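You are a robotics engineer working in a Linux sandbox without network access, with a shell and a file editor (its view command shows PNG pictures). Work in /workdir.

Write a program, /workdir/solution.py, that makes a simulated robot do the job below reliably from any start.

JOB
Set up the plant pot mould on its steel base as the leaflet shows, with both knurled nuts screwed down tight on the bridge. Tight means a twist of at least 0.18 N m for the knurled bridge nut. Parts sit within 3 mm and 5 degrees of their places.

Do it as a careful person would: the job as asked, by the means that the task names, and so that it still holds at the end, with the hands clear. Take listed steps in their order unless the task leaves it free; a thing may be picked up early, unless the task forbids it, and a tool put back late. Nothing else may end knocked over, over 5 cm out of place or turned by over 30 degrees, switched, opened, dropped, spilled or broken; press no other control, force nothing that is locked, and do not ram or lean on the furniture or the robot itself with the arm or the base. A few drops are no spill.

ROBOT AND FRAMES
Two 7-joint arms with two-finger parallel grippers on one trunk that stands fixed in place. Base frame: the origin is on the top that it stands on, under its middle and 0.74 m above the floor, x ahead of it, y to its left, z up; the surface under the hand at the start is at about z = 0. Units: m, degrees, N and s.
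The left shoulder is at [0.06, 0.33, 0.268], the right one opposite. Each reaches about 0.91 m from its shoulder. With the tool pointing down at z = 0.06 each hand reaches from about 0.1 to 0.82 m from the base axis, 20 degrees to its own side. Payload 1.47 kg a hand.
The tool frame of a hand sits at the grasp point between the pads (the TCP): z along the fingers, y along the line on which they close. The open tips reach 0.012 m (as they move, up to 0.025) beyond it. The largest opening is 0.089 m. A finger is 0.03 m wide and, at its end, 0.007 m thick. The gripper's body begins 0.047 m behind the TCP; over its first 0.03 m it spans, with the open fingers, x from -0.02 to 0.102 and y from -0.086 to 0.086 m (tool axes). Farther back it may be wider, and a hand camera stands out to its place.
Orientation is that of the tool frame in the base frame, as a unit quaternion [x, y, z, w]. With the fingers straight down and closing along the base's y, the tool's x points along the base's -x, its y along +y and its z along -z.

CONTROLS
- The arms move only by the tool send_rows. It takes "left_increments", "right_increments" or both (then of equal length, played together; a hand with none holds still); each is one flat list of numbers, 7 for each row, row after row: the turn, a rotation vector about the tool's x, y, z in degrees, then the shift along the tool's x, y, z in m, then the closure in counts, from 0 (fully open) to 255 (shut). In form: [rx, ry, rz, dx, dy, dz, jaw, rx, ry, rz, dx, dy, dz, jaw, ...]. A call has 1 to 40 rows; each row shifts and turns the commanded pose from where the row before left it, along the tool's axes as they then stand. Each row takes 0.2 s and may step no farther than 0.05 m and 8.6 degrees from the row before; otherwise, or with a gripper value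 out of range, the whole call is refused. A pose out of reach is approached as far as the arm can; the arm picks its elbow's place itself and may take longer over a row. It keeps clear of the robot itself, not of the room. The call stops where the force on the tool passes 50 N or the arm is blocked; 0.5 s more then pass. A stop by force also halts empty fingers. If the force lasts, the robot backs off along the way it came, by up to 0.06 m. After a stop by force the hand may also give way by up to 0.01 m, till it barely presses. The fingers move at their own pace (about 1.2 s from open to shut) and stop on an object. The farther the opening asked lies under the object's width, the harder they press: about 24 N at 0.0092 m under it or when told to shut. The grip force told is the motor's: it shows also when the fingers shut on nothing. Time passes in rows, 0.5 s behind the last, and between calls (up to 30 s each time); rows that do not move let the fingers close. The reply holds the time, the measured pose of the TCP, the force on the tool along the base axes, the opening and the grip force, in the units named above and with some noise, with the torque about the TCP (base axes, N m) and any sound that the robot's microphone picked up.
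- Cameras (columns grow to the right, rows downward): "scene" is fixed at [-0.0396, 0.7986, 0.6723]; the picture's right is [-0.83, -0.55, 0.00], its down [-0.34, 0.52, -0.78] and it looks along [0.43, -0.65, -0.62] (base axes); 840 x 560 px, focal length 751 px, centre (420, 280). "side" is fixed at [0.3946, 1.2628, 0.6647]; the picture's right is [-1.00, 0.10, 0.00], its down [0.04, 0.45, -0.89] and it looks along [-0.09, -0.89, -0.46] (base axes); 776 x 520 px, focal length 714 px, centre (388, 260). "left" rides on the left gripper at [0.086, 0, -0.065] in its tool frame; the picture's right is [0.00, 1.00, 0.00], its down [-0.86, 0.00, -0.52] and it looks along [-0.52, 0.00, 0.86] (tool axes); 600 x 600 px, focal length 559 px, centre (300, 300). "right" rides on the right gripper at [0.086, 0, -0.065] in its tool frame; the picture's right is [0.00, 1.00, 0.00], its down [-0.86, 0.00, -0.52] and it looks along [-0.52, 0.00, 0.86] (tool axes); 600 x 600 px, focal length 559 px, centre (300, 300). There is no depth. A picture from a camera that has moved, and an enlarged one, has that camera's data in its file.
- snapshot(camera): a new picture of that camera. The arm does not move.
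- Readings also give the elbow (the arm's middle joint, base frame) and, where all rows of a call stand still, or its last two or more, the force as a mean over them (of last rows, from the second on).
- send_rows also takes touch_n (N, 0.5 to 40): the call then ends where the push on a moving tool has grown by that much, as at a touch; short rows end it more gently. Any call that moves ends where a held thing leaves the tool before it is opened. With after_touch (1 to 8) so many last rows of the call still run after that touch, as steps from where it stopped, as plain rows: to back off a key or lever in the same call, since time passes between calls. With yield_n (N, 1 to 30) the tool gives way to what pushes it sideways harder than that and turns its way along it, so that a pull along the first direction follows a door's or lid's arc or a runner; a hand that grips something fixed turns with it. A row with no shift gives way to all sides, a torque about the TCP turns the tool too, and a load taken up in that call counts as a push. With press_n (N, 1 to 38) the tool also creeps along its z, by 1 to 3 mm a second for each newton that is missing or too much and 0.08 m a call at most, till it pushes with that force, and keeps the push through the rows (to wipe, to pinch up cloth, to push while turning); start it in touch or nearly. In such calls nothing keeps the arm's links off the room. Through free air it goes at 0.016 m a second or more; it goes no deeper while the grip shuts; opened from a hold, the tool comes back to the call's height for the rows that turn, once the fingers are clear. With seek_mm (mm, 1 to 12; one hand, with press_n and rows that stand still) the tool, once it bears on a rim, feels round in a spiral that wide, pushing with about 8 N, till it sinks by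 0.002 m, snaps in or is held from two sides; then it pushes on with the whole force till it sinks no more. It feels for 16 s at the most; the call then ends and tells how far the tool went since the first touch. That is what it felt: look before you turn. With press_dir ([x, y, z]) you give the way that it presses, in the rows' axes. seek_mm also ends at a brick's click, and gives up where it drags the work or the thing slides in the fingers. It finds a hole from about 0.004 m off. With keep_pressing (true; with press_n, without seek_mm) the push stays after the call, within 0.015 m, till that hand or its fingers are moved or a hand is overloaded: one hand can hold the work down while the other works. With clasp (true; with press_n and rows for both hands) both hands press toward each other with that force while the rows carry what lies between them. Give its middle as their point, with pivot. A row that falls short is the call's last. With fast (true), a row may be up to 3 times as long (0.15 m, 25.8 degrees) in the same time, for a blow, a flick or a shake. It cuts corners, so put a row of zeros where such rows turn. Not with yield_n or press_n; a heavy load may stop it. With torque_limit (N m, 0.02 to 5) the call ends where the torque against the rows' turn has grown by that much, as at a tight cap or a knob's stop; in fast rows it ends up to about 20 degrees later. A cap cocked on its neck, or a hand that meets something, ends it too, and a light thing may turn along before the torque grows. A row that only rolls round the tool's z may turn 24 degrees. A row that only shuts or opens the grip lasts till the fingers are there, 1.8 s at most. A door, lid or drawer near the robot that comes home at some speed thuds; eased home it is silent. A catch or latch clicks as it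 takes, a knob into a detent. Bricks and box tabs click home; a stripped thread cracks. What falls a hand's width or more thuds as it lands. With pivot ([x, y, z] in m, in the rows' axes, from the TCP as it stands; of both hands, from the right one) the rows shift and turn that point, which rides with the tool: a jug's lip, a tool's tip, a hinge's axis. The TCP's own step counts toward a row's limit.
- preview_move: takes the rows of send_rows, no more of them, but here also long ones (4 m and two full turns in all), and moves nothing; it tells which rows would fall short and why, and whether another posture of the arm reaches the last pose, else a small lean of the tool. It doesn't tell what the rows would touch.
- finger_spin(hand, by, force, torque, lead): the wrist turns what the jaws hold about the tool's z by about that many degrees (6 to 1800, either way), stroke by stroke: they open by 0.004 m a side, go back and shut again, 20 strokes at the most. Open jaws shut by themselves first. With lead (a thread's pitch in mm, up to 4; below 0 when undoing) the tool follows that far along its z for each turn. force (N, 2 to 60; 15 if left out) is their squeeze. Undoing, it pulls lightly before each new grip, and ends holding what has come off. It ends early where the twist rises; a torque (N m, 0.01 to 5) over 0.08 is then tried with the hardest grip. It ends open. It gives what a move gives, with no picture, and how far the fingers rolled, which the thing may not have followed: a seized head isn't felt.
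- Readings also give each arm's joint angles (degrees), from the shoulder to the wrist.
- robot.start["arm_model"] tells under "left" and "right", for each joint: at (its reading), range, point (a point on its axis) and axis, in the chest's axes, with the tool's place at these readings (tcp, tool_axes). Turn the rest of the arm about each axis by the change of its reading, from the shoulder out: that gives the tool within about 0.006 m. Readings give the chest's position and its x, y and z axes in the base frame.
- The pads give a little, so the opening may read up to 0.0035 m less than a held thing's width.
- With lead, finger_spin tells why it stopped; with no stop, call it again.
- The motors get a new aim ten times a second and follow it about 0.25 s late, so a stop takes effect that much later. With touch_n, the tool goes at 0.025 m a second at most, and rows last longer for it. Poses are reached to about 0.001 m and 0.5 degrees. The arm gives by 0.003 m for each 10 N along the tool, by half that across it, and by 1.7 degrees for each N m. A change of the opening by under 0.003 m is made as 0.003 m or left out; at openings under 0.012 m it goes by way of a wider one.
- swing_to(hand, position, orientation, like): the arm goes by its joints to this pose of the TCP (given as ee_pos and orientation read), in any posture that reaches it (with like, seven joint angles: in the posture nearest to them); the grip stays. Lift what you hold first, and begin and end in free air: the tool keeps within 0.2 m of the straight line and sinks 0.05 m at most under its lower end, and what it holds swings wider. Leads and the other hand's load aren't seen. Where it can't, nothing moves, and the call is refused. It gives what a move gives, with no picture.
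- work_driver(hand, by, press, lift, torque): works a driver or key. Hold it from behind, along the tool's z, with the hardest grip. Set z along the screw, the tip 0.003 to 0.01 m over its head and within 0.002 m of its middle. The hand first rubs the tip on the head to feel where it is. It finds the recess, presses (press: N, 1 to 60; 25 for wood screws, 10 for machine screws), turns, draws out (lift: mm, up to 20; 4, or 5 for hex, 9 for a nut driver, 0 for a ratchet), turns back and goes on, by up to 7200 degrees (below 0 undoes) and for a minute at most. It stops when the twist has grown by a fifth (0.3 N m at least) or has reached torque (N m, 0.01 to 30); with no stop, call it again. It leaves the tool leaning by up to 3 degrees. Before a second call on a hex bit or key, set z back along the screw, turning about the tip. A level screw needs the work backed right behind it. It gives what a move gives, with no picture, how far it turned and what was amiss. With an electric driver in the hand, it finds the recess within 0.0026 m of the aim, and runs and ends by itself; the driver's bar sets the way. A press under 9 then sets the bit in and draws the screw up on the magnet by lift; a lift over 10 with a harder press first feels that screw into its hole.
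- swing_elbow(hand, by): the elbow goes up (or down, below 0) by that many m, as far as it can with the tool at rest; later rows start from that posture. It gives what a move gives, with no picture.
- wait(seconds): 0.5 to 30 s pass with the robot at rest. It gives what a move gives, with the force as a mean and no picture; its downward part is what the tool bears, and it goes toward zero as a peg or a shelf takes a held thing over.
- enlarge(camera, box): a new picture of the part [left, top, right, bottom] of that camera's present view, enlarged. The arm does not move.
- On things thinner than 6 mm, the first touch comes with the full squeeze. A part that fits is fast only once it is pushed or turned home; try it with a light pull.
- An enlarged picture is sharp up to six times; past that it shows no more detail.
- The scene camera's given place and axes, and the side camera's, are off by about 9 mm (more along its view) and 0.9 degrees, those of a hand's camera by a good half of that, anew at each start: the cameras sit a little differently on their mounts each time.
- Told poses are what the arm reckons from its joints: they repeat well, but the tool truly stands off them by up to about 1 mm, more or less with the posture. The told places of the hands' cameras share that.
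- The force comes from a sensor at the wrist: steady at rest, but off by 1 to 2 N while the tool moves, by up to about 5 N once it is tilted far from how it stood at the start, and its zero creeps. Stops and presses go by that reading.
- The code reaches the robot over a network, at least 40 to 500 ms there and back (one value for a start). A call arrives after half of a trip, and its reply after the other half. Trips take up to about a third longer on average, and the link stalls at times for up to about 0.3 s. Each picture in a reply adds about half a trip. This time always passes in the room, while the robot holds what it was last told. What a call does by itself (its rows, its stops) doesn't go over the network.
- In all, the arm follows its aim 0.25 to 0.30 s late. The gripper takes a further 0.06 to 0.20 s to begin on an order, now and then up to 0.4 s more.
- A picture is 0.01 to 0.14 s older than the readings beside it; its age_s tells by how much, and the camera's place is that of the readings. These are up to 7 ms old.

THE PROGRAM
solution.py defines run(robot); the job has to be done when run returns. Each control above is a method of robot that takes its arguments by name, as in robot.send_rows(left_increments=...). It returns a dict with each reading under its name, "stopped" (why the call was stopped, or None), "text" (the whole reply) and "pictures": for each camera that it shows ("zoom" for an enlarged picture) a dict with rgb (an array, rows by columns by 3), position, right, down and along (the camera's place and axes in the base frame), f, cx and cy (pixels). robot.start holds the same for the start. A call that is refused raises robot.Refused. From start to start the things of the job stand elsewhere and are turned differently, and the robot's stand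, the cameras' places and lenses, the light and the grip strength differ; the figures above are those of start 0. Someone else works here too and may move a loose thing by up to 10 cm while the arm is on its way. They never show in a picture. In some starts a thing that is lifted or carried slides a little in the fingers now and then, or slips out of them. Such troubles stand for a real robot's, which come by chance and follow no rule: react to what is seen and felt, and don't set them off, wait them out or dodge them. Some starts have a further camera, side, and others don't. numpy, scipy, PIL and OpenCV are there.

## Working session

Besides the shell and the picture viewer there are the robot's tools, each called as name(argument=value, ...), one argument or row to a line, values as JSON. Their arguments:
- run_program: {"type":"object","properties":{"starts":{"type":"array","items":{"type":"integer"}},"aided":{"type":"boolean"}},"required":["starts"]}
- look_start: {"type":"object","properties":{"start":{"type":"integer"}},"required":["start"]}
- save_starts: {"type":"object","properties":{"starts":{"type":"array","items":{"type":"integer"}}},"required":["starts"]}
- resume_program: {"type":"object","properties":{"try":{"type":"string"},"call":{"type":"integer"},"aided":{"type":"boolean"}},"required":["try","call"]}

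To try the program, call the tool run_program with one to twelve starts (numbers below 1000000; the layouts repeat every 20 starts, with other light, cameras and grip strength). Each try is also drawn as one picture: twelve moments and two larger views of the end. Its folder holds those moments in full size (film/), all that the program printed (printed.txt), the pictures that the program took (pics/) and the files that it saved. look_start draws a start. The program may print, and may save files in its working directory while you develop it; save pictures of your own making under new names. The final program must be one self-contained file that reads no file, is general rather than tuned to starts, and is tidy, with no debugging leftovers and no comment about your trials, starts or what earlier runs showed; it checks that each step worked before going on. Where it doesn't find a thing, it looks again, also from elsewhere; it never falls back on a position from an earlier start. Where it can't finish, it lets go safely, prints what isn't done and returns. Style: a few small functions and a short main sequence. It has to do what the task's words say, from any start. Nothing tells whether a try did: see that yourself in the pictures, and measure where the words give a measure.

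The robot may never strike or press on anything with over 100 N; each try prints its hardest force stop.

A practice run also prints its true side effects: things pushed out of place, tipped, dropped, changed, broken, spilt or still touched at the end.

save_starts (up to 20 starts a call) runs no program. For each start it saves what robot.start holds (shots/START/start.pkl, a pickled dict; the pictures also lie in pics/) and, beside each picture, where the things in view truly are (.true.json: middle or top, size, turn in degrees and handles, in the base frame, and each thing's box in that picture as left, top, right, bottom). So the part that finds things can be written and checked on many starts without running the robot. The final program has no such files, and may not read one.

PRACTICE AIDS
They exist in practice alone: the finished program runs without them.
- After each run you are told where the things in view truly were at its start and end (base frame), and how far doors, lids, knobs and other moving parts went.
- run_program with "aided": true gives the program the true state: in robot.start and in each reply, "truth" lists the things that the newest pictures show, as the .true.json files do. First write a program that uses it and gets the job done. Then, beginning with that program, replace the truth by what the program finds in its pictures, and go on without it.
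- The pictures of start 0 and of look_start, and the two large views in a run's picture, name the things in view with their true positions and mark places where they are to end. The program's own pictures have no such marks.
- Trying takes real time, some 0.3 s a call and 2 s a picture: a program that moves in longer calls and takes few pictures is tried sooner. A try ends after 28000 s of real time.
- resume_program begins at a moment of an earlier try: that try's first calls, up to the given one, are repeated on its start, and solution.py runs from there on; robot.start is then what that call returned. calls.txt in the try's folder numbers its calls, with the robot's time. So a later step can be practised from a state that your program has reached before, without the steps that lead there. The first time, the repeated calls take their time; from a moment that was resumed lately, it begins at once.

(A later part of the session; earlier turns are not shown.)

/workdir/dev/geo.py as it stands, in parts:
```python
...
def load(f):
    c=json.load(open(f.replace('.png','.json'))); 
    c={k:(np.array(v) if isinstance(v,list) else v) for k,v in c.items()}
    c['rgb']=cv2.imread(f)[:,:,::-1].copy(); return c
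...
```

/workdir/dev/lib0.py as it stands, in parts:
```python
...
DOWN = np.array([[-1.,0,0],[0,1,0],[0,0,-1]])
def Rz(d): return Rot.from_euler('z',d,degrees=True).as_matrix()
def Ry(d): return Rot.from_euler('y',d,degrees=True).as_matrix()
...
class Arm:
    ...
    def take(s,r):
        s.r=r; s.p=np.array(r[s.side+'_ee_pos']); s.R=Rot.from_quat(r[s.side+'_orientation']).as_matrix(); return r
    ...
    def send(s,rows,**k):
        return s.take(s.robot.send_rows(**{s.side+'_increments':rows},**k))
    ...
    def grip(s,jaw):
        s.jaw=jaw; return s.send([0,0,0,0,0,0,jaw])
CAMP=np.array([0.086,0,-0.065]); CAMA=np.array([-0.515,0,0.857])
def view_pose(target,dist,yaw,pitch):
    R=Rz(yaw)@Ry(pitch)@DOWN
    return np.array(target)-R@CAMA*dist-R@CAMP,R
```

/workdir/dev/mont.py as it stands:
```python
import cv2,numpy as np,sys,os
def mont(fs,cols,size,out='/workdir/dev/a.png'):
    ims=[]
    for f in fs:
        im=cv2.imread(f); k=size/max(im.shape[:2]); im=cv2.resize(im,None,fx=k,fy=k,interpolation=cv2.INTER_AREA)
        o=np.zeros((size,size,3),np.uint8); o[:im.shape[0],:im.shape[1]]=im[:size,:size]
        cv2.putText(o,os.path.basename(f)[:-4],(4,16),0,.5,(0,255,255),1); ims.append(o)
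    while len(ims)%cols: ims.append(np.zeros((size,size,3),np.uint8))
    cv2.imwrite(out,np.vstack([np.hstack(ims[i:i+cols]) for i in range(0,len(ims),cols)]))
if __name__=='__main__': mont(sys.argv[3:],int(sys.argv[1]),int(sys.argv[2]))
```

View /workdir/dev/a.png

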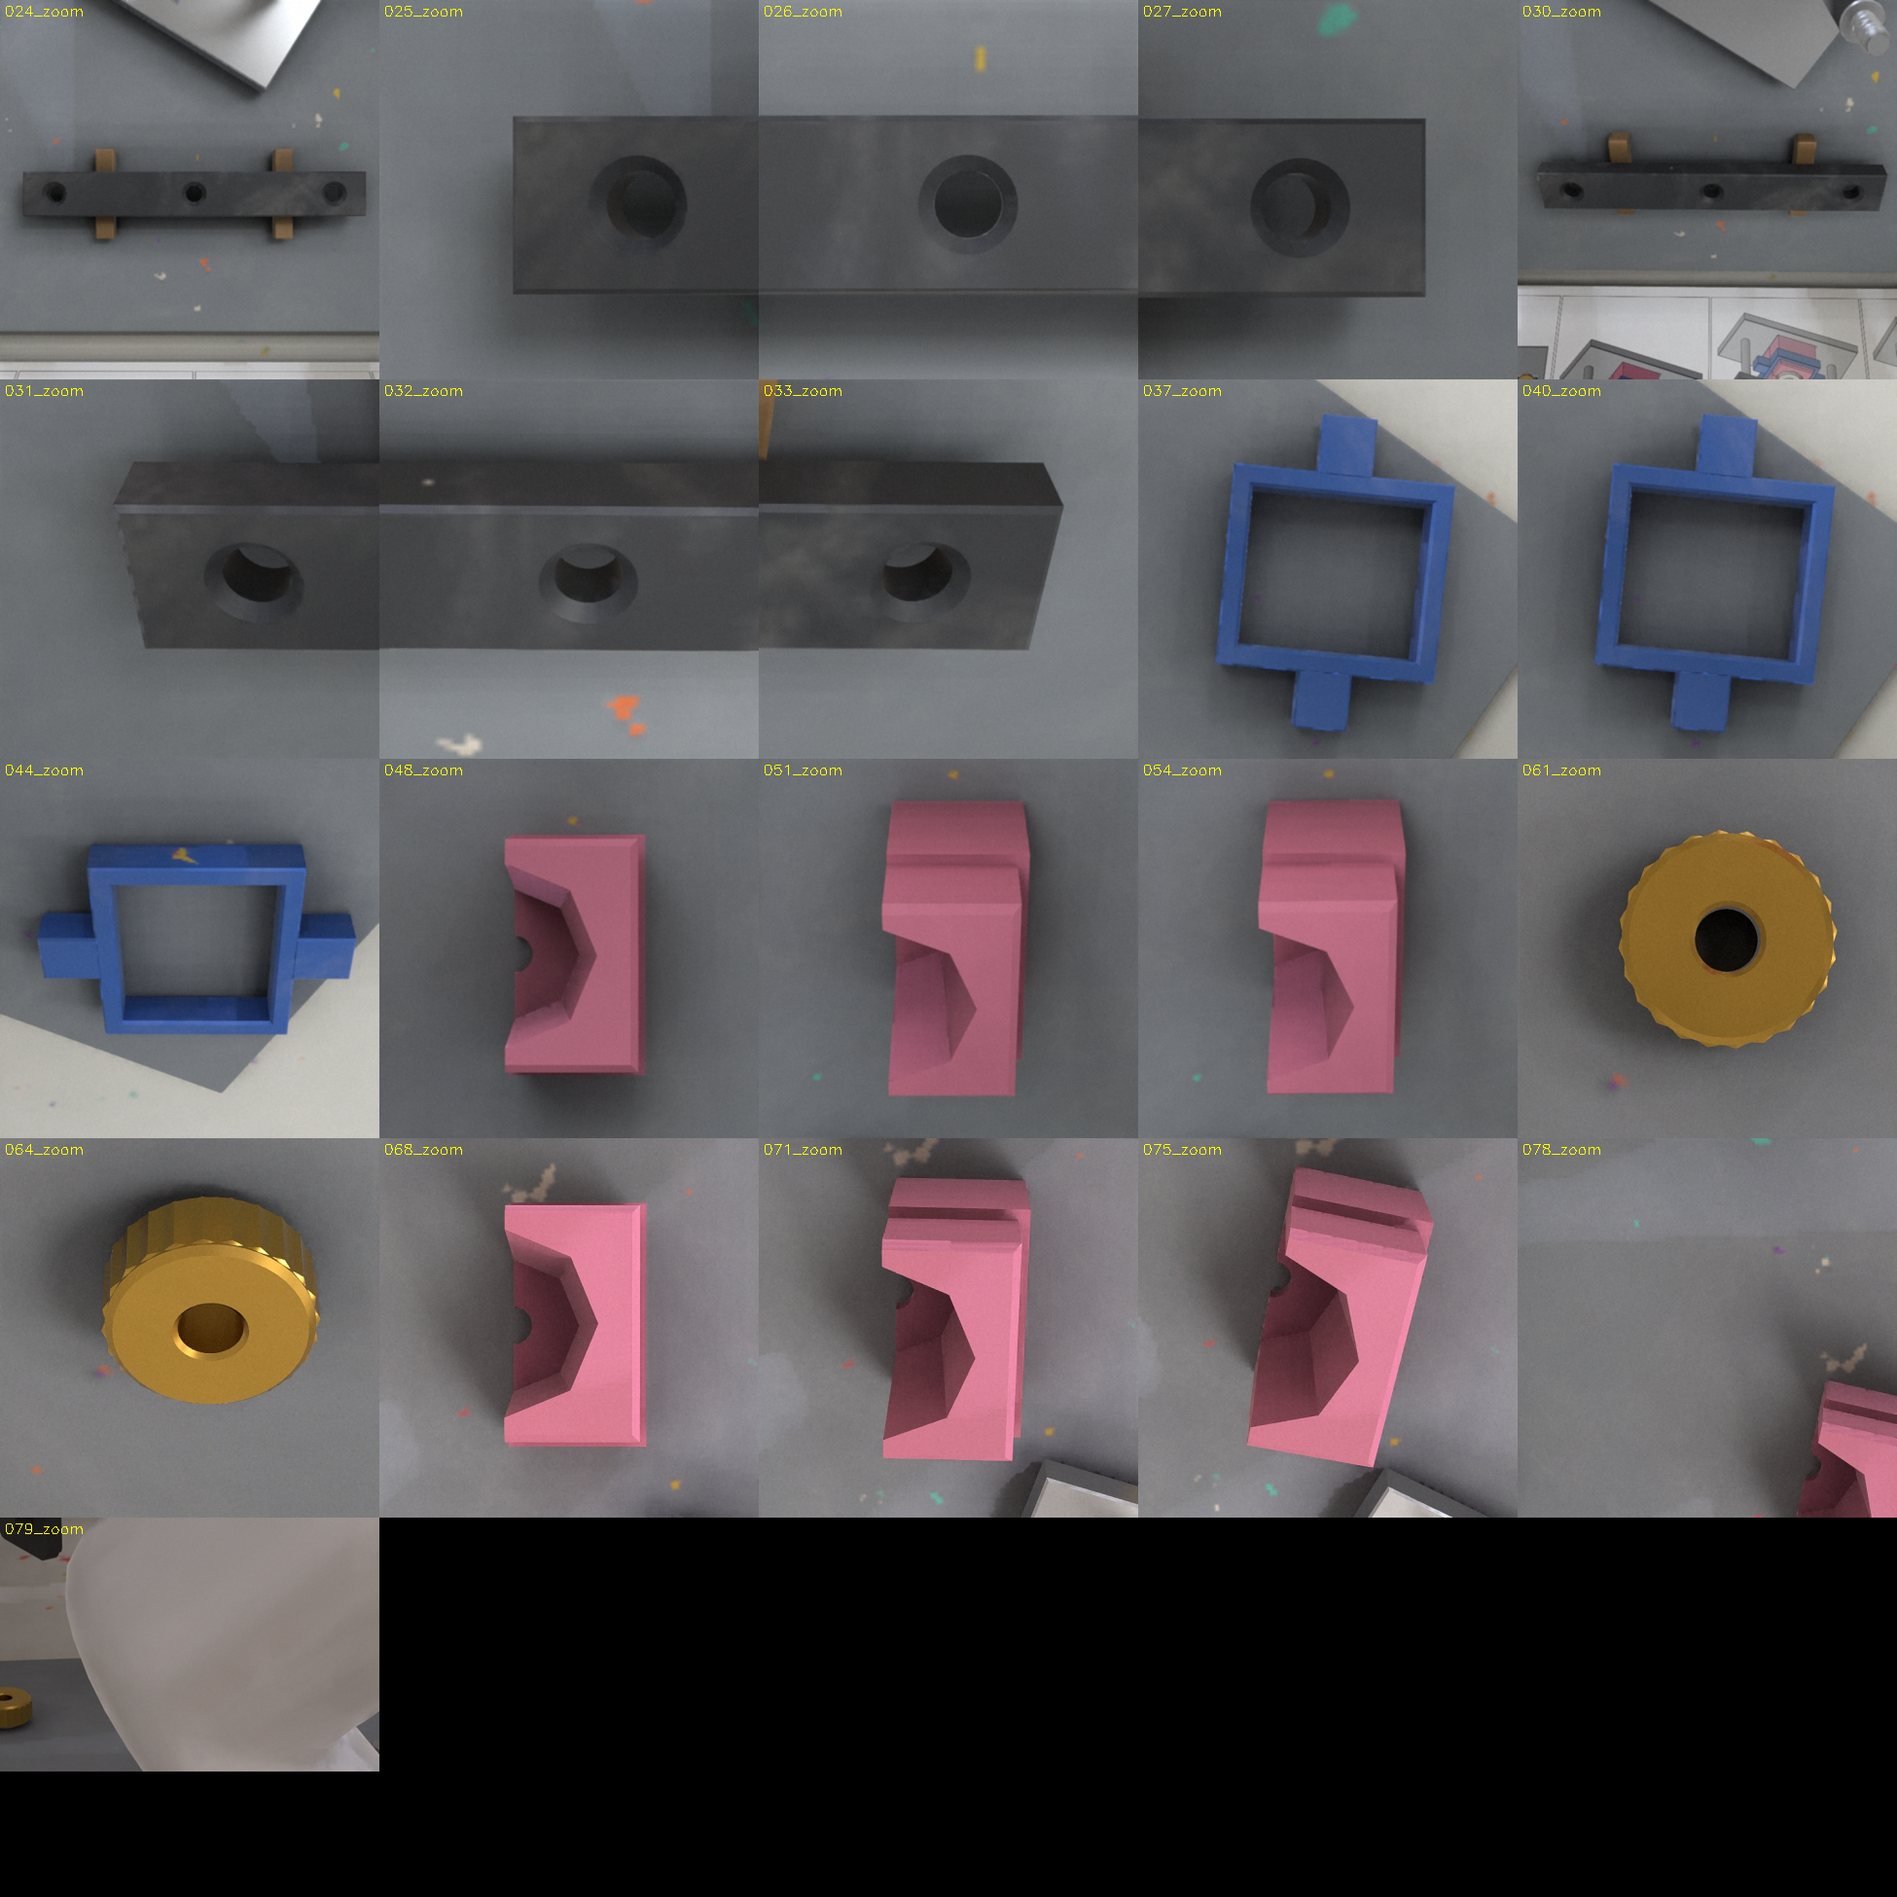

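```bash
cd /workdir; cat >> dev/lib0.py <<'EOF'
def fk(m,q):
    R=np.eye(3); t=np.zeros(3); P=[];A=[]
    for p,a,d in zip(np.array(m['point']),np.array(m['axis']),np.radians(np.subtract(q,m['at']))):
        a=a/np.linalg.norm(a); P.append(R@p+t); A.append(R@a)
        Q=Rot.from_rotvec(a*d).as_matrix(); t=t+R@(p-Q@p); R=R@Q
    o=np.array([0,0,0.268])
    return R@m['tcp']+t+o, R@np.array(m['tool_axes']).T, np.array(P)+o, np.array(A)
def ik(m,p,R,j3=0):
    sh=np.array(m['point'][0]); az=np.degrees(np.arctan2(p[1]-sh[1],p[0]-sh[0]))*np.sign(m['axis'][0][2])
    q=np.array([az-j3,0,j3,110,0,70,0.]); free=[0,1,3,4,5,6]
    p0,R0,P,A=fk(m,q); e=Rot.from_matrix(R@R0.T).as_rotvec(degrees=True); q[6]=e@A[6]
    for i in range(60):
        p0,R0,P,A=fk(m,q); e=np.r_[p-p0,0.3*Rot.from_matrix(R@R0.T).as_rotvec()]
        if np.linalg.norm(e)<1e-4: break
        J=np.c_[np.cross(A,p0-P),0.3*A].T[:,free]
        d=np.linalg.solve(J.T@J+1e-4*np.eye(6),J.T@e); q[free]+=np.degrees(d*min(1,0.4/np.abs(d).max()))
    q[6]=(q[6]+180)%360-180
    return q,np.linalg.norm(e)
def swing(s,p,R,j3=0):
    q,e=ik(s.robot.start['arm_model'][s.side],np.array(p,float),R,j3)
    r=s.take(s.robot.swing_to(hand=s.side,position=[float(v) for v in p],orientation=Rot.from_matrix(R).as_quat().tolist(),like=q.tolist()))
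    print(s.side,'swing',np.round(p,3),'like',q.round(1),round(e,4),'got',r[s.side+'_joint angles'],'err',np.round((s.p-p)*1000,1),r['stopped'],r['clock'],r[s.side+'_elbow'],[l for l in r['text'].split('\n') if 'lean' in l])
    return r
Arm.swing=swing
def zoom(robot,arm,P,rad):
    c=arm.p+arm.R@CAMP; d=arm.R.T@(np.array(P)-c)
    w=d@CAMA; u=300+558.8*d[1]/w; v=300+558.8*(d@np.array([-.857,0,-.515]))/w; r=558.8*rad/w
    return robot.enlarge(camera=arm.side,box=[int(max(0,u-r)),int(max(0,v-r)),int(min(600,u+r)),int(min(600,v+r))])
EOF
python3 -c "
import sys; sys.path.insert(0,'dev')
from lib0 import *
d=pickle.load(open('shots/0/start.pkl','rb'))
m=d['arm_model']['right']
print(fk(m,[21.3, -22.4, -0.5, 128.8, -0.1, 73.5, -159.1])[:3])
print(fk(m,[167.7, -28.4, -96.2, 105.5, -27.1, 104.8, -175.4])[:2]); print(view_pose([0.279,-0.074,0.04],0.3,75,31))
for side in ('left','right'):
  m=d['arm_model'][side]; s=1 if side=='left' else -1
  p,R,P,A=fk(m,np.zeros(7)); print(side,P.round(4),A.round(3),p,R.round(3))
  for r in (0.15,0.2,0.25,0.3,0.4,0.6,0.7,0.72):
    for z in (0.03,0.2):
      q,e=ik(m,np.array([0.06+r,0.33*s,z]),Rz(180)@DOWN); print(r,z,q.round(0),round(e,4),fk(m,q)[2][3].round(3))
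"
cat dev/lib0.py > solution.py; cat >> solution.py <<'EOF'
def run(robot):
    L=Arm(robot,'left'); Rr=Arm(robot,'right')
    Rr.swing([0.40,-0.33,0.3],Rz(90)@DOWN)
    L.swing([0.35,0.55,0.25],Rz(-90)@DOWN)
    # core views
    for yaw,pitch in ((180,31),(180,-20),(120,-25)):
        p,R=view_pose([0.311,-0.212,0.05],0.27,yaw,pitch); Rr.swing(p,R); zoom(robot,Rr,[0.311,-0.212,0.05],0.05)
    # the right hand looks at the left hand from the side
    R=Rz(90)@Ry(-59)@DOWN
    Rr.swing([0.35,-0.1,0.25],Rz(150)@DOWN)
    Rr.swing([0.40,-0.05,0.25],Rz(90)@Ry(-59)@Rz(0)@DOWN)
    for yaw in (0,90):
        L.swing([0.40,0.33,0.25] if yaw else [0.40,0.36,0.25],Rz(yaw+180 if yaw==0 else yaw)@DOWN)
        for jaw in (0,80,170,255):
            r=L.grip(jaw); print(jaw,r['left_finger_gap'],r['left_gripper_force'],r['clock'])
            robot.enlarge(camera='right',box=[100,60,500,460]); robot.snapshot(camera='left')
        L.grip(0)
    robot.snapshot(camera='scene'); robot.snapshot(camera='side')
    for d in ([.0003,0,0],[.0003,0,0],[.0003,0,0],[-.0003,0,0],[-.0003,0,0],[0,.0005,0],[0,.0005,0],[0,-.001,0],[0,0,.02],[0,0,.02],[0,0,.02],[0,0,0],[0,0,0],[0,0,-.06+.02],[0,0,-.02],[0,0,0]):
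        p0=L.p; R0=L.R; r=L.send([0,0,0,*d,0]); print(d,(R0.T@(L.p-p0)*1000).round(2),L.p,r['left_contact_force'],r['clock'])
EOF
```

```text
(array([ 0.40008815, -0.20106422,  0.28988779]), array([[-9.99999739e-01,  5.41261841e-04,  1.03928234e-03],
       [ 5.42952966e-04,  9.99997880e-01,  2.30288818e-03],
       [-1.03743425e-03,  2.30387146e-03, -9.99997553e-01]]), array([[ 0.06      , -0.33      ,  0.268     ],
       [ 0.06      , -0.33      ,  0.268     ],
       [-0.04401813, -0.37061293,  0.53897994],
       [ 0.00136377, -0.35337712,  0.55895769],
       [ 0.32884889, -0.22867333,  0.53656526],
       [ 0.32884889, -0.22867333,  0.53656526],
       [ 0.3999276 , -0.20135899,  0.43968758]]))
(array([ 0.28906979, -0.03486146,  0.24012311]), array([[-2.18294273e-01, -9.66832041e-01, -1.32605860e-01],
       [-8.24892169e-01,  2.55414709e-01, -5.04298708e-01],
       [ 5.21441627e-01, -6.99990419e-04, -8.53287753e-01]]))
(array([ 0.28941044, -0.03514771,  0.23994195]), array([[-0.22185122, -0.96592583, -0.13330166],
       [-0.82796003,  0.25881905, -0.49748858],
       [ 0.51503807,  0.        , -0.8571673 ]]))
left [[ 0.06    0.33    0.268 ]
 [ 0.06    0.33    0.268 ]
 [ 0.06    0.3301  0.5611]
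 [ 0.1125  0.33    0.561 ]
 [ 0.035   0.33    0.9034]
 [ 0.035   0.33    0.9034]
 [-0.0411  0.33    1.0004]] [[ 0.  0. -1.]
 [-0.  1.  0.]
 [-0.  0. -1.]
 [-0.  1. -0.]
 [ 0. -0. -1.]
 [-0.  1. -0.]
 [ 0. -0. -1.]] [-0.04114496  0.32990852  1.15019582] [[-1.  0. -0.]
 [-0. -1.  0.]
 [-0.  0.  1.]]
0.15 0.03 [ -0. -58.   0. 194.  -0.  44.  -0.] 0.0 [-0.161  0.33   0.468]
0.15 0.2 [ -0. -76.   0. 170.  -0.  87.  -0.] 0.0 [-0.212  0.33   0.388]
0.2 0.03 [ -0. -29.   0. 183.  -0.  26.  -0.] 0.0 [-0.038  0.33   0.549]
0.2 0.2 [ -0. -60.   0. 165.  -0.  75.  -0.] 0.0 [-0.167  0.33   0.461]
0.25 0.03 [ -0. -15.   0. 173.  -0.  22.  -0.] 0.0 [0.033 0.33  0.564]
0.25 0.2 [ -0. -45.   0. 159.  -0.  67.  -0.] 0.0 [-0.111  0.33   0.512]
0.3 0.03 [ -0.  -6.   0. 164.  -0.  22.  -0.] 0.0 [0.083 0.33  0.565]
0.3 0.2 [ -0. -33.   0. 151.  -0.  61.  -0.] 0.0 [-0.054  0.33   0.543]
0.4 0.03 [ -0.  10.   0. 144.  -0.  27.  -0.] 0.0 [0.161 0.33  0.548]
0.4 0.2 [ -0. -11.   0. 134.  -0.  57.  -0.] 0.0 [0.053 0.33  0.566]
0.6 0.03 [ 0. 39.  0. 95.  0. 45. -0.] 0.0 [0.286 0.33  0.462]
0.6 0.2 [ 0. 27.  0. 86.  0. 67. -0.] 0.0 [0.238 0.33  0.507]
0.7 0.03 [ 0. 62.  0. 55.  0. 63. -0.] 0.0 [0.343 0.33  0.361]
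0.7 0.2 [ 0. 64.  0. 23.  0. 93. -0.] 0.0002 [0.346 0.33  0.35 ]
0.72 0.03 [ 0. 71.  0. 37.  0. 72. -0.] 0.0 [0.354 0.33  0.311]
0.72 0.2 [ 0. 66.  0. 20.  0. 93. -0.] 0.0244 [0.349 0.33  0.341]
right [[ 0.06   -0.33    0.268 ]
 [ 0.06   -0.33    0.268 ]
 [ 0.06   -0.3301  0.5611]
 [ 0.1125 -0.33    0.5611]
 [ 0.0351 -0.33    0.9035]
 [ 0.0351 -0.33    0.9035]
 [-0.0409 -0.33    1.0006]] [[ 0.  0.  1.]
 [-0.  1.  0.]
 [-0. -0.  1.]
 [ 0.  1. -0.]
 [-0.  0.  1.]
 [-0.  1. -0.]
 [-0.  0.  1.]] [-0.04092746 -0.32990846  1.15035643] [[-1. -0. -0.]
 [ 0. -1.  0.]
 [-0.  0.  1.]]
0.15 0.03 [ -0. -58.   0. 194.  -0.  44.  -0.] 0.0 [-0.16  -0.33   0.468]
0.15 0.2 [ -0. -76.   0. 169.  -0.  87.  -0.] 0.0 [-0.212 -0.33   0.389]
0.2 0.03 [ -0. -29.   0. 183.  -0.  26.  -0.] 0.0 [-0.037 -0.33   0.549]
0.2 0.2 [ -0. -60.   0. 165.  -0.  75.  -0.] 0.0 [-0.167 -0.33   0.461]
0.25 0.03 [ -0. -15.   0. 173.  -0.  22.   0.] 0.0 [ 0.033 -0.33   0.564]
0.25 0.2 [ -0. -45.   0. 159.  -0.  67.  -0.] 0.0 [-0.111 -0.33   0.512]
0.3 0.03 [ -0.  -6.   0. 164.  -0.  22.   0.] 0.0 [ 0.083 -0.33   0.565]
0.3 0.2 [ -0. -33.   0. 151.  -0.  61.  -0.] 0.0 [-0.054 -0.33   0.543]
0.4 0.03 [ -0.  10.   0. 144.  -0.  27.   0.] 0.0 [ 0.161 -0.33   0.548]
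0.4 0.2 [ -0. -11.   0. 134.  -0.  57.  -0.] 0.0 [ 0.054 -0.33   0.566]
0.6 0.03 [-0. 39.  0. 95. -0. 45.  0.] 0.0 [ 0.286 -0.33   0.462]
0.6 0.2 [-0. 27.  0. 86. -0. 67.  0.] 0.0 [ 0.238 -0.33   0.507]
0.7 0.03 [-0. 62.  0. 55. -0. 63.  0.] 0.0 [ 0.343 -0.33   0.361]
0.7 0.2 [-0. 64.  0. 23. -0. 93.  0.] 0.0002 [ 0.346 -0.33   0.35 ]
0.72 0.03 [-0. 71.  0. 37. -0. 72.  0.] 0.0 [ 0.355 -0.33   0.311]
0.72 0.2 [-0. 66.  0. 20. -0. 93.  0.] 0.0244 [ 0.349 -0.33   0.341]
```

```bash
cd /workdir; sed -i 's/for yaw,pitch in ((180,31),(180,-20),(120,-25)):/for yaw,pitch in ((150,0),(180,-25),(-10,31)):/' solution.py; python3 -c "
import sys; sys.path.insert(0,'dev')
from lib0 import *
d=pickle.load(open('shots/0/start.pkl','rb'))
m=d['arm_model']['right']
for p,R in [view_pose([0.311,-0.212,0.05],0.27,y,p) for y,p in ((150,0),(180,-25),(-10,31))]+[([0.35,-0.1,0.25],Rz(150)@DOWN),([0.40,-0.05,0.25],Rz(90)@Ry(-59)@DOWN),([0.40,-0.33,0.3],Rz(90)@DOWN)]:
    q,e=ik(m,np.array(p),R); print(p,q.round(0),e,fk(m,q)[2][3].round(3))
"; sed -i 's/((150,0),(180,-25),(-10,31))/((150,0),(180,-25))/' solution.py
```

```text
[ 0.35694265 -0.238525    0.21639   ] [ 17. -31.   0. 148.  -0.  64.  47.] 4.5182392136166773e-07 [-0.042 -0.361  0.546]
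[ 0.42939908 -0.212       0.17838065] [ 14.   7.   0. 115.   6.  82.  12.] 2.8567886924878672e-06 [ 0.146 -0.308  0.552]
[ 0.35061336 -0.2189849   0.21994684] [  12.   -6.    0.  125.   11.   90. -161.] 7.939525737729726e-06 [ 0.081 -0.326  0.565]
[0.35, -0.1, 0.25] [ 38. -20.   0. 133.  -0.  67.  68.] 1.0030143335528345e-06 [ 0.02  -0.362  0.561]
[0.4, -0.05, 0.25] [ 18. -15.   0. 144.  74.  58.  61.] 5.2406057283475766e-05 [ 0.034 -0.338  0.564]
[0.4, -0.33, 0.3] [  0. -27.   0. 131.  -0.  76.  90.] 6.43138884766129e-06 [-0.027 -0.33   0.553]
```

run_program(
  starts=[0],
  aided=true,
)

```text
start 0: the program ran to its end; ended at 55 s after 54 calls; force stops 0; side effects: none; picture: runs/004_start0/film.png
truly, at the start (base frame, m): steel mould base middle [0.275, 0.098, 0.063], turned 58.0 degrees; silicone mould half middle [0.279, 0.306, 0.037], turned -70.0 degrees; silicone mould half middle [0.279, -0.074, 0.037], turned 75.0 degrees; clamping collar middle [0.428, 0.457, 0.017], turned -61.0 degrees; pot core middle [0.311, -0.212, 0.05], turned 171.0 degrees; core bridge middle [0.429, 0.116, 0.025], turned -90.0 degrees; knurled bridge nut middle [0.435, -0.072, 0.016], turned -55.0 degrees; knurled bridge nut middle [0.406, -0.202, 0.016], turned -175.0 degrees; pot mould work board middle [0.339, 0.116, 0.01], turned -90.0 degrees; pot mould leaflet middle [0.624, 0.116, 0.133], turned -90.0 degrees
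truly, at the end (base frame, m): steel mould base middle [0.275, 0.098, 0.063], turned 58.0 degrees; silicone mould half middle [0.279, 0.306, 0.037], turned -70.0 degrees; silicone mould half middle [0.279, -0.074, 0.037], turned 75.0 degrees; clamping collar middle [0.428, 0.457, 0.017], turned -61.0 degrees; pot core middle [0.311, -0.212, 0.05], turned 171.0 degrees; core bridge middle [0.429, 0.116, 0.025], turned -90.0 degrees; knurled bridge nut middle [0.435, -0.072, 0.016], turned -55.0 degrees; knurled bridge nut middle [0.406, -0.202, 0.016], turned -175.0 degrees; pot mould work board middle [0.339, 0.116, 0.01], turned -90.0 degrees; pot mould leaflet middle [0.624, 0.116, 0.133], turned -90.0 degrees
ight swing [ 0.357 -0.239  0.216] like [ 17.1 -31.1   0.  147.5  -0.   63.6  47.1] 0.0 got [16.2, -31.0, 0.8, 147.4, 0.5, 63.7, 46.6] err [ 0.1  0.1 -0.1] None 11.8 [-0.042, -0.3588, 0.546] []
right swing [ 0.429 -0.212  0.178] like [ 14.1   7.1   0.  115.4   6.   81.9  12. ] 0.0 got [18.8, 7.4, -4.8, 115.1, 6.3, 82.1, 11.8] err [0.6 0.3 0.2] None 13.7 [0.146, -0.305, 0.552] []
right swing [ 0.35 -0.1   0.25] like [ 38.4 -20.    0.  133.4  -0.   66.7  68.4] 0.0 got [37.8, -20.1, 0.5, 133.4, 0.3, 66.6, 68.3] err [0.2 0.1 0.3] None 15.9 [0.019, -0.3608, 0.561] []
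right swing [ 0.4  -0.05  0.25] like [ 17.8 -15.5   0.  144.5  73.9  58.2  60.6] 0.0001 got [17.8, -15.3, -0.2, 144.3, 73.7, 58.3, 60.9] err [ 0.1 -0.1  0.2] None 18.2 [0.034, -0.3382, 0.564] []
left swing [0.4  0.36 0.25] like [ -5.  -26.    0.  138.2  -0.   67.8  -5. ] 0.0 got [-6.0, -26.2, 1.0, 138.3, 0.1, 67.7, -5.1] err [-0.3 -0.4  0.5] None 20.2 [-0.0222, 0.3198, 0.554] []
0 0.0888 0.0 21.1
80 0.0608 0.1 22.7
170 0.03 0.2 24.6
255 0.0 19.8 26.6
left swing [0.4  0.33 0.25] like [  0.  -26.2   0.  138.4  -0.   67.9 -90. ] 0.0 got [0.5, -26.3, -0.3, 138.5, -0.3, 67.8, -89.6] err [-0.2 -0.1 -0.2] None 31.6 [-0.0231, 0.3311, 0.5541] []
0 0.0888 0.0 32.5
80 0.0608 0.0 34.4
170 0.03 0.0 36.2
255 0.0 19.3 38.1
[0.0003, 0, 0] [0. 0. 0.] [0.4    0.3299 0.2497] [-0.1, 0.2, -0.1] 41.9
[0.0003, 0, 0] [0. 0. 0.] [0.4    0.3299 0.2497] [-0.2, 0.2, 0.0] 42.7
[0.0003, 0, 0] [0. 0. 0.] [0.4    0.3299 0.2497] [-0.2, 0.3, -0.1] 43.6
[-0.0003, 0, 0] [0. 0. 0.] [0.4    0.3299 0.2497] [-0.3, 0.2, -0.1] 44.4
[-0.0003, 0, 0] [0. 0. 0.] [0.4    0.3299 0.2497] [-0.1, 0.1, -0.1] 45.3
[0, 0.0005, 0] [0. 0. 0.] [0.4    0.3299 0.2497] [-0.3, 0.0, -0.1] 46.2
[0, 0.0005, 0] [0.8 0.8 0.1] [0.3992 0.3291 0.2496] [-0.3, 0.1, -0.1] 47.0
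[0, -0.001, 0] [-0.9 -0.6  0.1] [0.3998 0.33   0.2495] [-0.3, 0.2, -0.2] 47.9
[0, 0, 0.02] [ 0.43  0.03 19.7 ] [0.3998 0.3296 0.2298] [-0.6, 0.3, 0.1] 48.8
[0, 0, 0.02] [-0.14  0.2  20.2 ] [0.3996 0.3298 0.2096] [-0.1, 0.0, -0.2] 49.6
[0, 0, 0.02] [-0.04 -0.3  19.8 ] [0.3999 0.3299 0.1898] [-0.3, 0.0, -0.2] 50.5
[0, 0, 0] [-0.  -0.  -0.3] [0.3999 0.3299 0.1901] [-0.1, 0.1, 0.0] 51.5
[0, 0, 0] [0. 0. 0.] [0.3999 0.3299 0.1901] [-0.2, 0.2, -0.2] 52.3
[0, 0, -0.039999999999999994] [  0.14   0.04 -39.8 ] [0.3998 0.3297 0.2299] [0.2, 0.2, 0.0] 53.2
[0, 0, -0.02] [ -0.13   0.42 -19.6 ] [0.3993 0.3298 0.2495] [-0.1, 0.0, -0.3] 54.1
[0, 0, 0] [ 0.3 -0.2 -0.3] [0.3995 0.3295 0.2498] [-0.2, 0.1, -0.2] 54.9
```

```bash
cd /workdir; head -3 runs/004_start0/printed.txt; ls runs/004_start0/pics/*.png | xargs -n1 basename | tr '\n' ' '; python3 dev/mont.py 4 490 $(ls runs/004_start0/pics/*zoom.png) $(ls runs/004_start0/pics/*left.png | sed -n '2p;4p')
```

```text
right swing [ 0.4  -0.33  0.3 ] like [  0.  -27.2   0.  130.9  -0.   76.3  90. ] 0.0 got [-0.4, -27.0, 0.3, 130.8, 0.1, 76.4, 90.0] err [-0.1 -0.1 -0.7] None 5.5 [-0.0258, -0.3291, 0.5529] []
left swing [0.35 0.55 0.25] like [-37.2 -21.3   0.  134.4  -0.   66.9  52.8] 0.0 got [-35.2, -21.2, -1.9, 134.4, -0.5, 67.0, 53.2] err [-0.4 -0.3 -0.3] None 10.1 [0.0119, 0.298, 0.56] []
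right swing [ 0.357 -0.239  0.216] like [ 17.1 -31.1   0.  147.5  -0.   63.6  47.1] 0.0 got [16.2, -31.0, 0.8, 147.4, 0.5, 63.7, 46.6] err [ 0.1  0.1 -0.1] None 11.8 [-0.042, -0.3588, 0.546] []
000_left.png 000_right.png 000_scene.png 000_side.png 006_zoom.png 008_zoom.png 014_zoom.png 015_left.png 017_zoom.png 018_left.png 021_zoom.png 022_left.png 024_zoom.png 025_left.png 030_zoom.png 031_left.png 033_zoom.png 034_left.png 036_zoom.png 037_left.png 040_zoom.png 041_left.png 043_scene.png 044_side.png 
```

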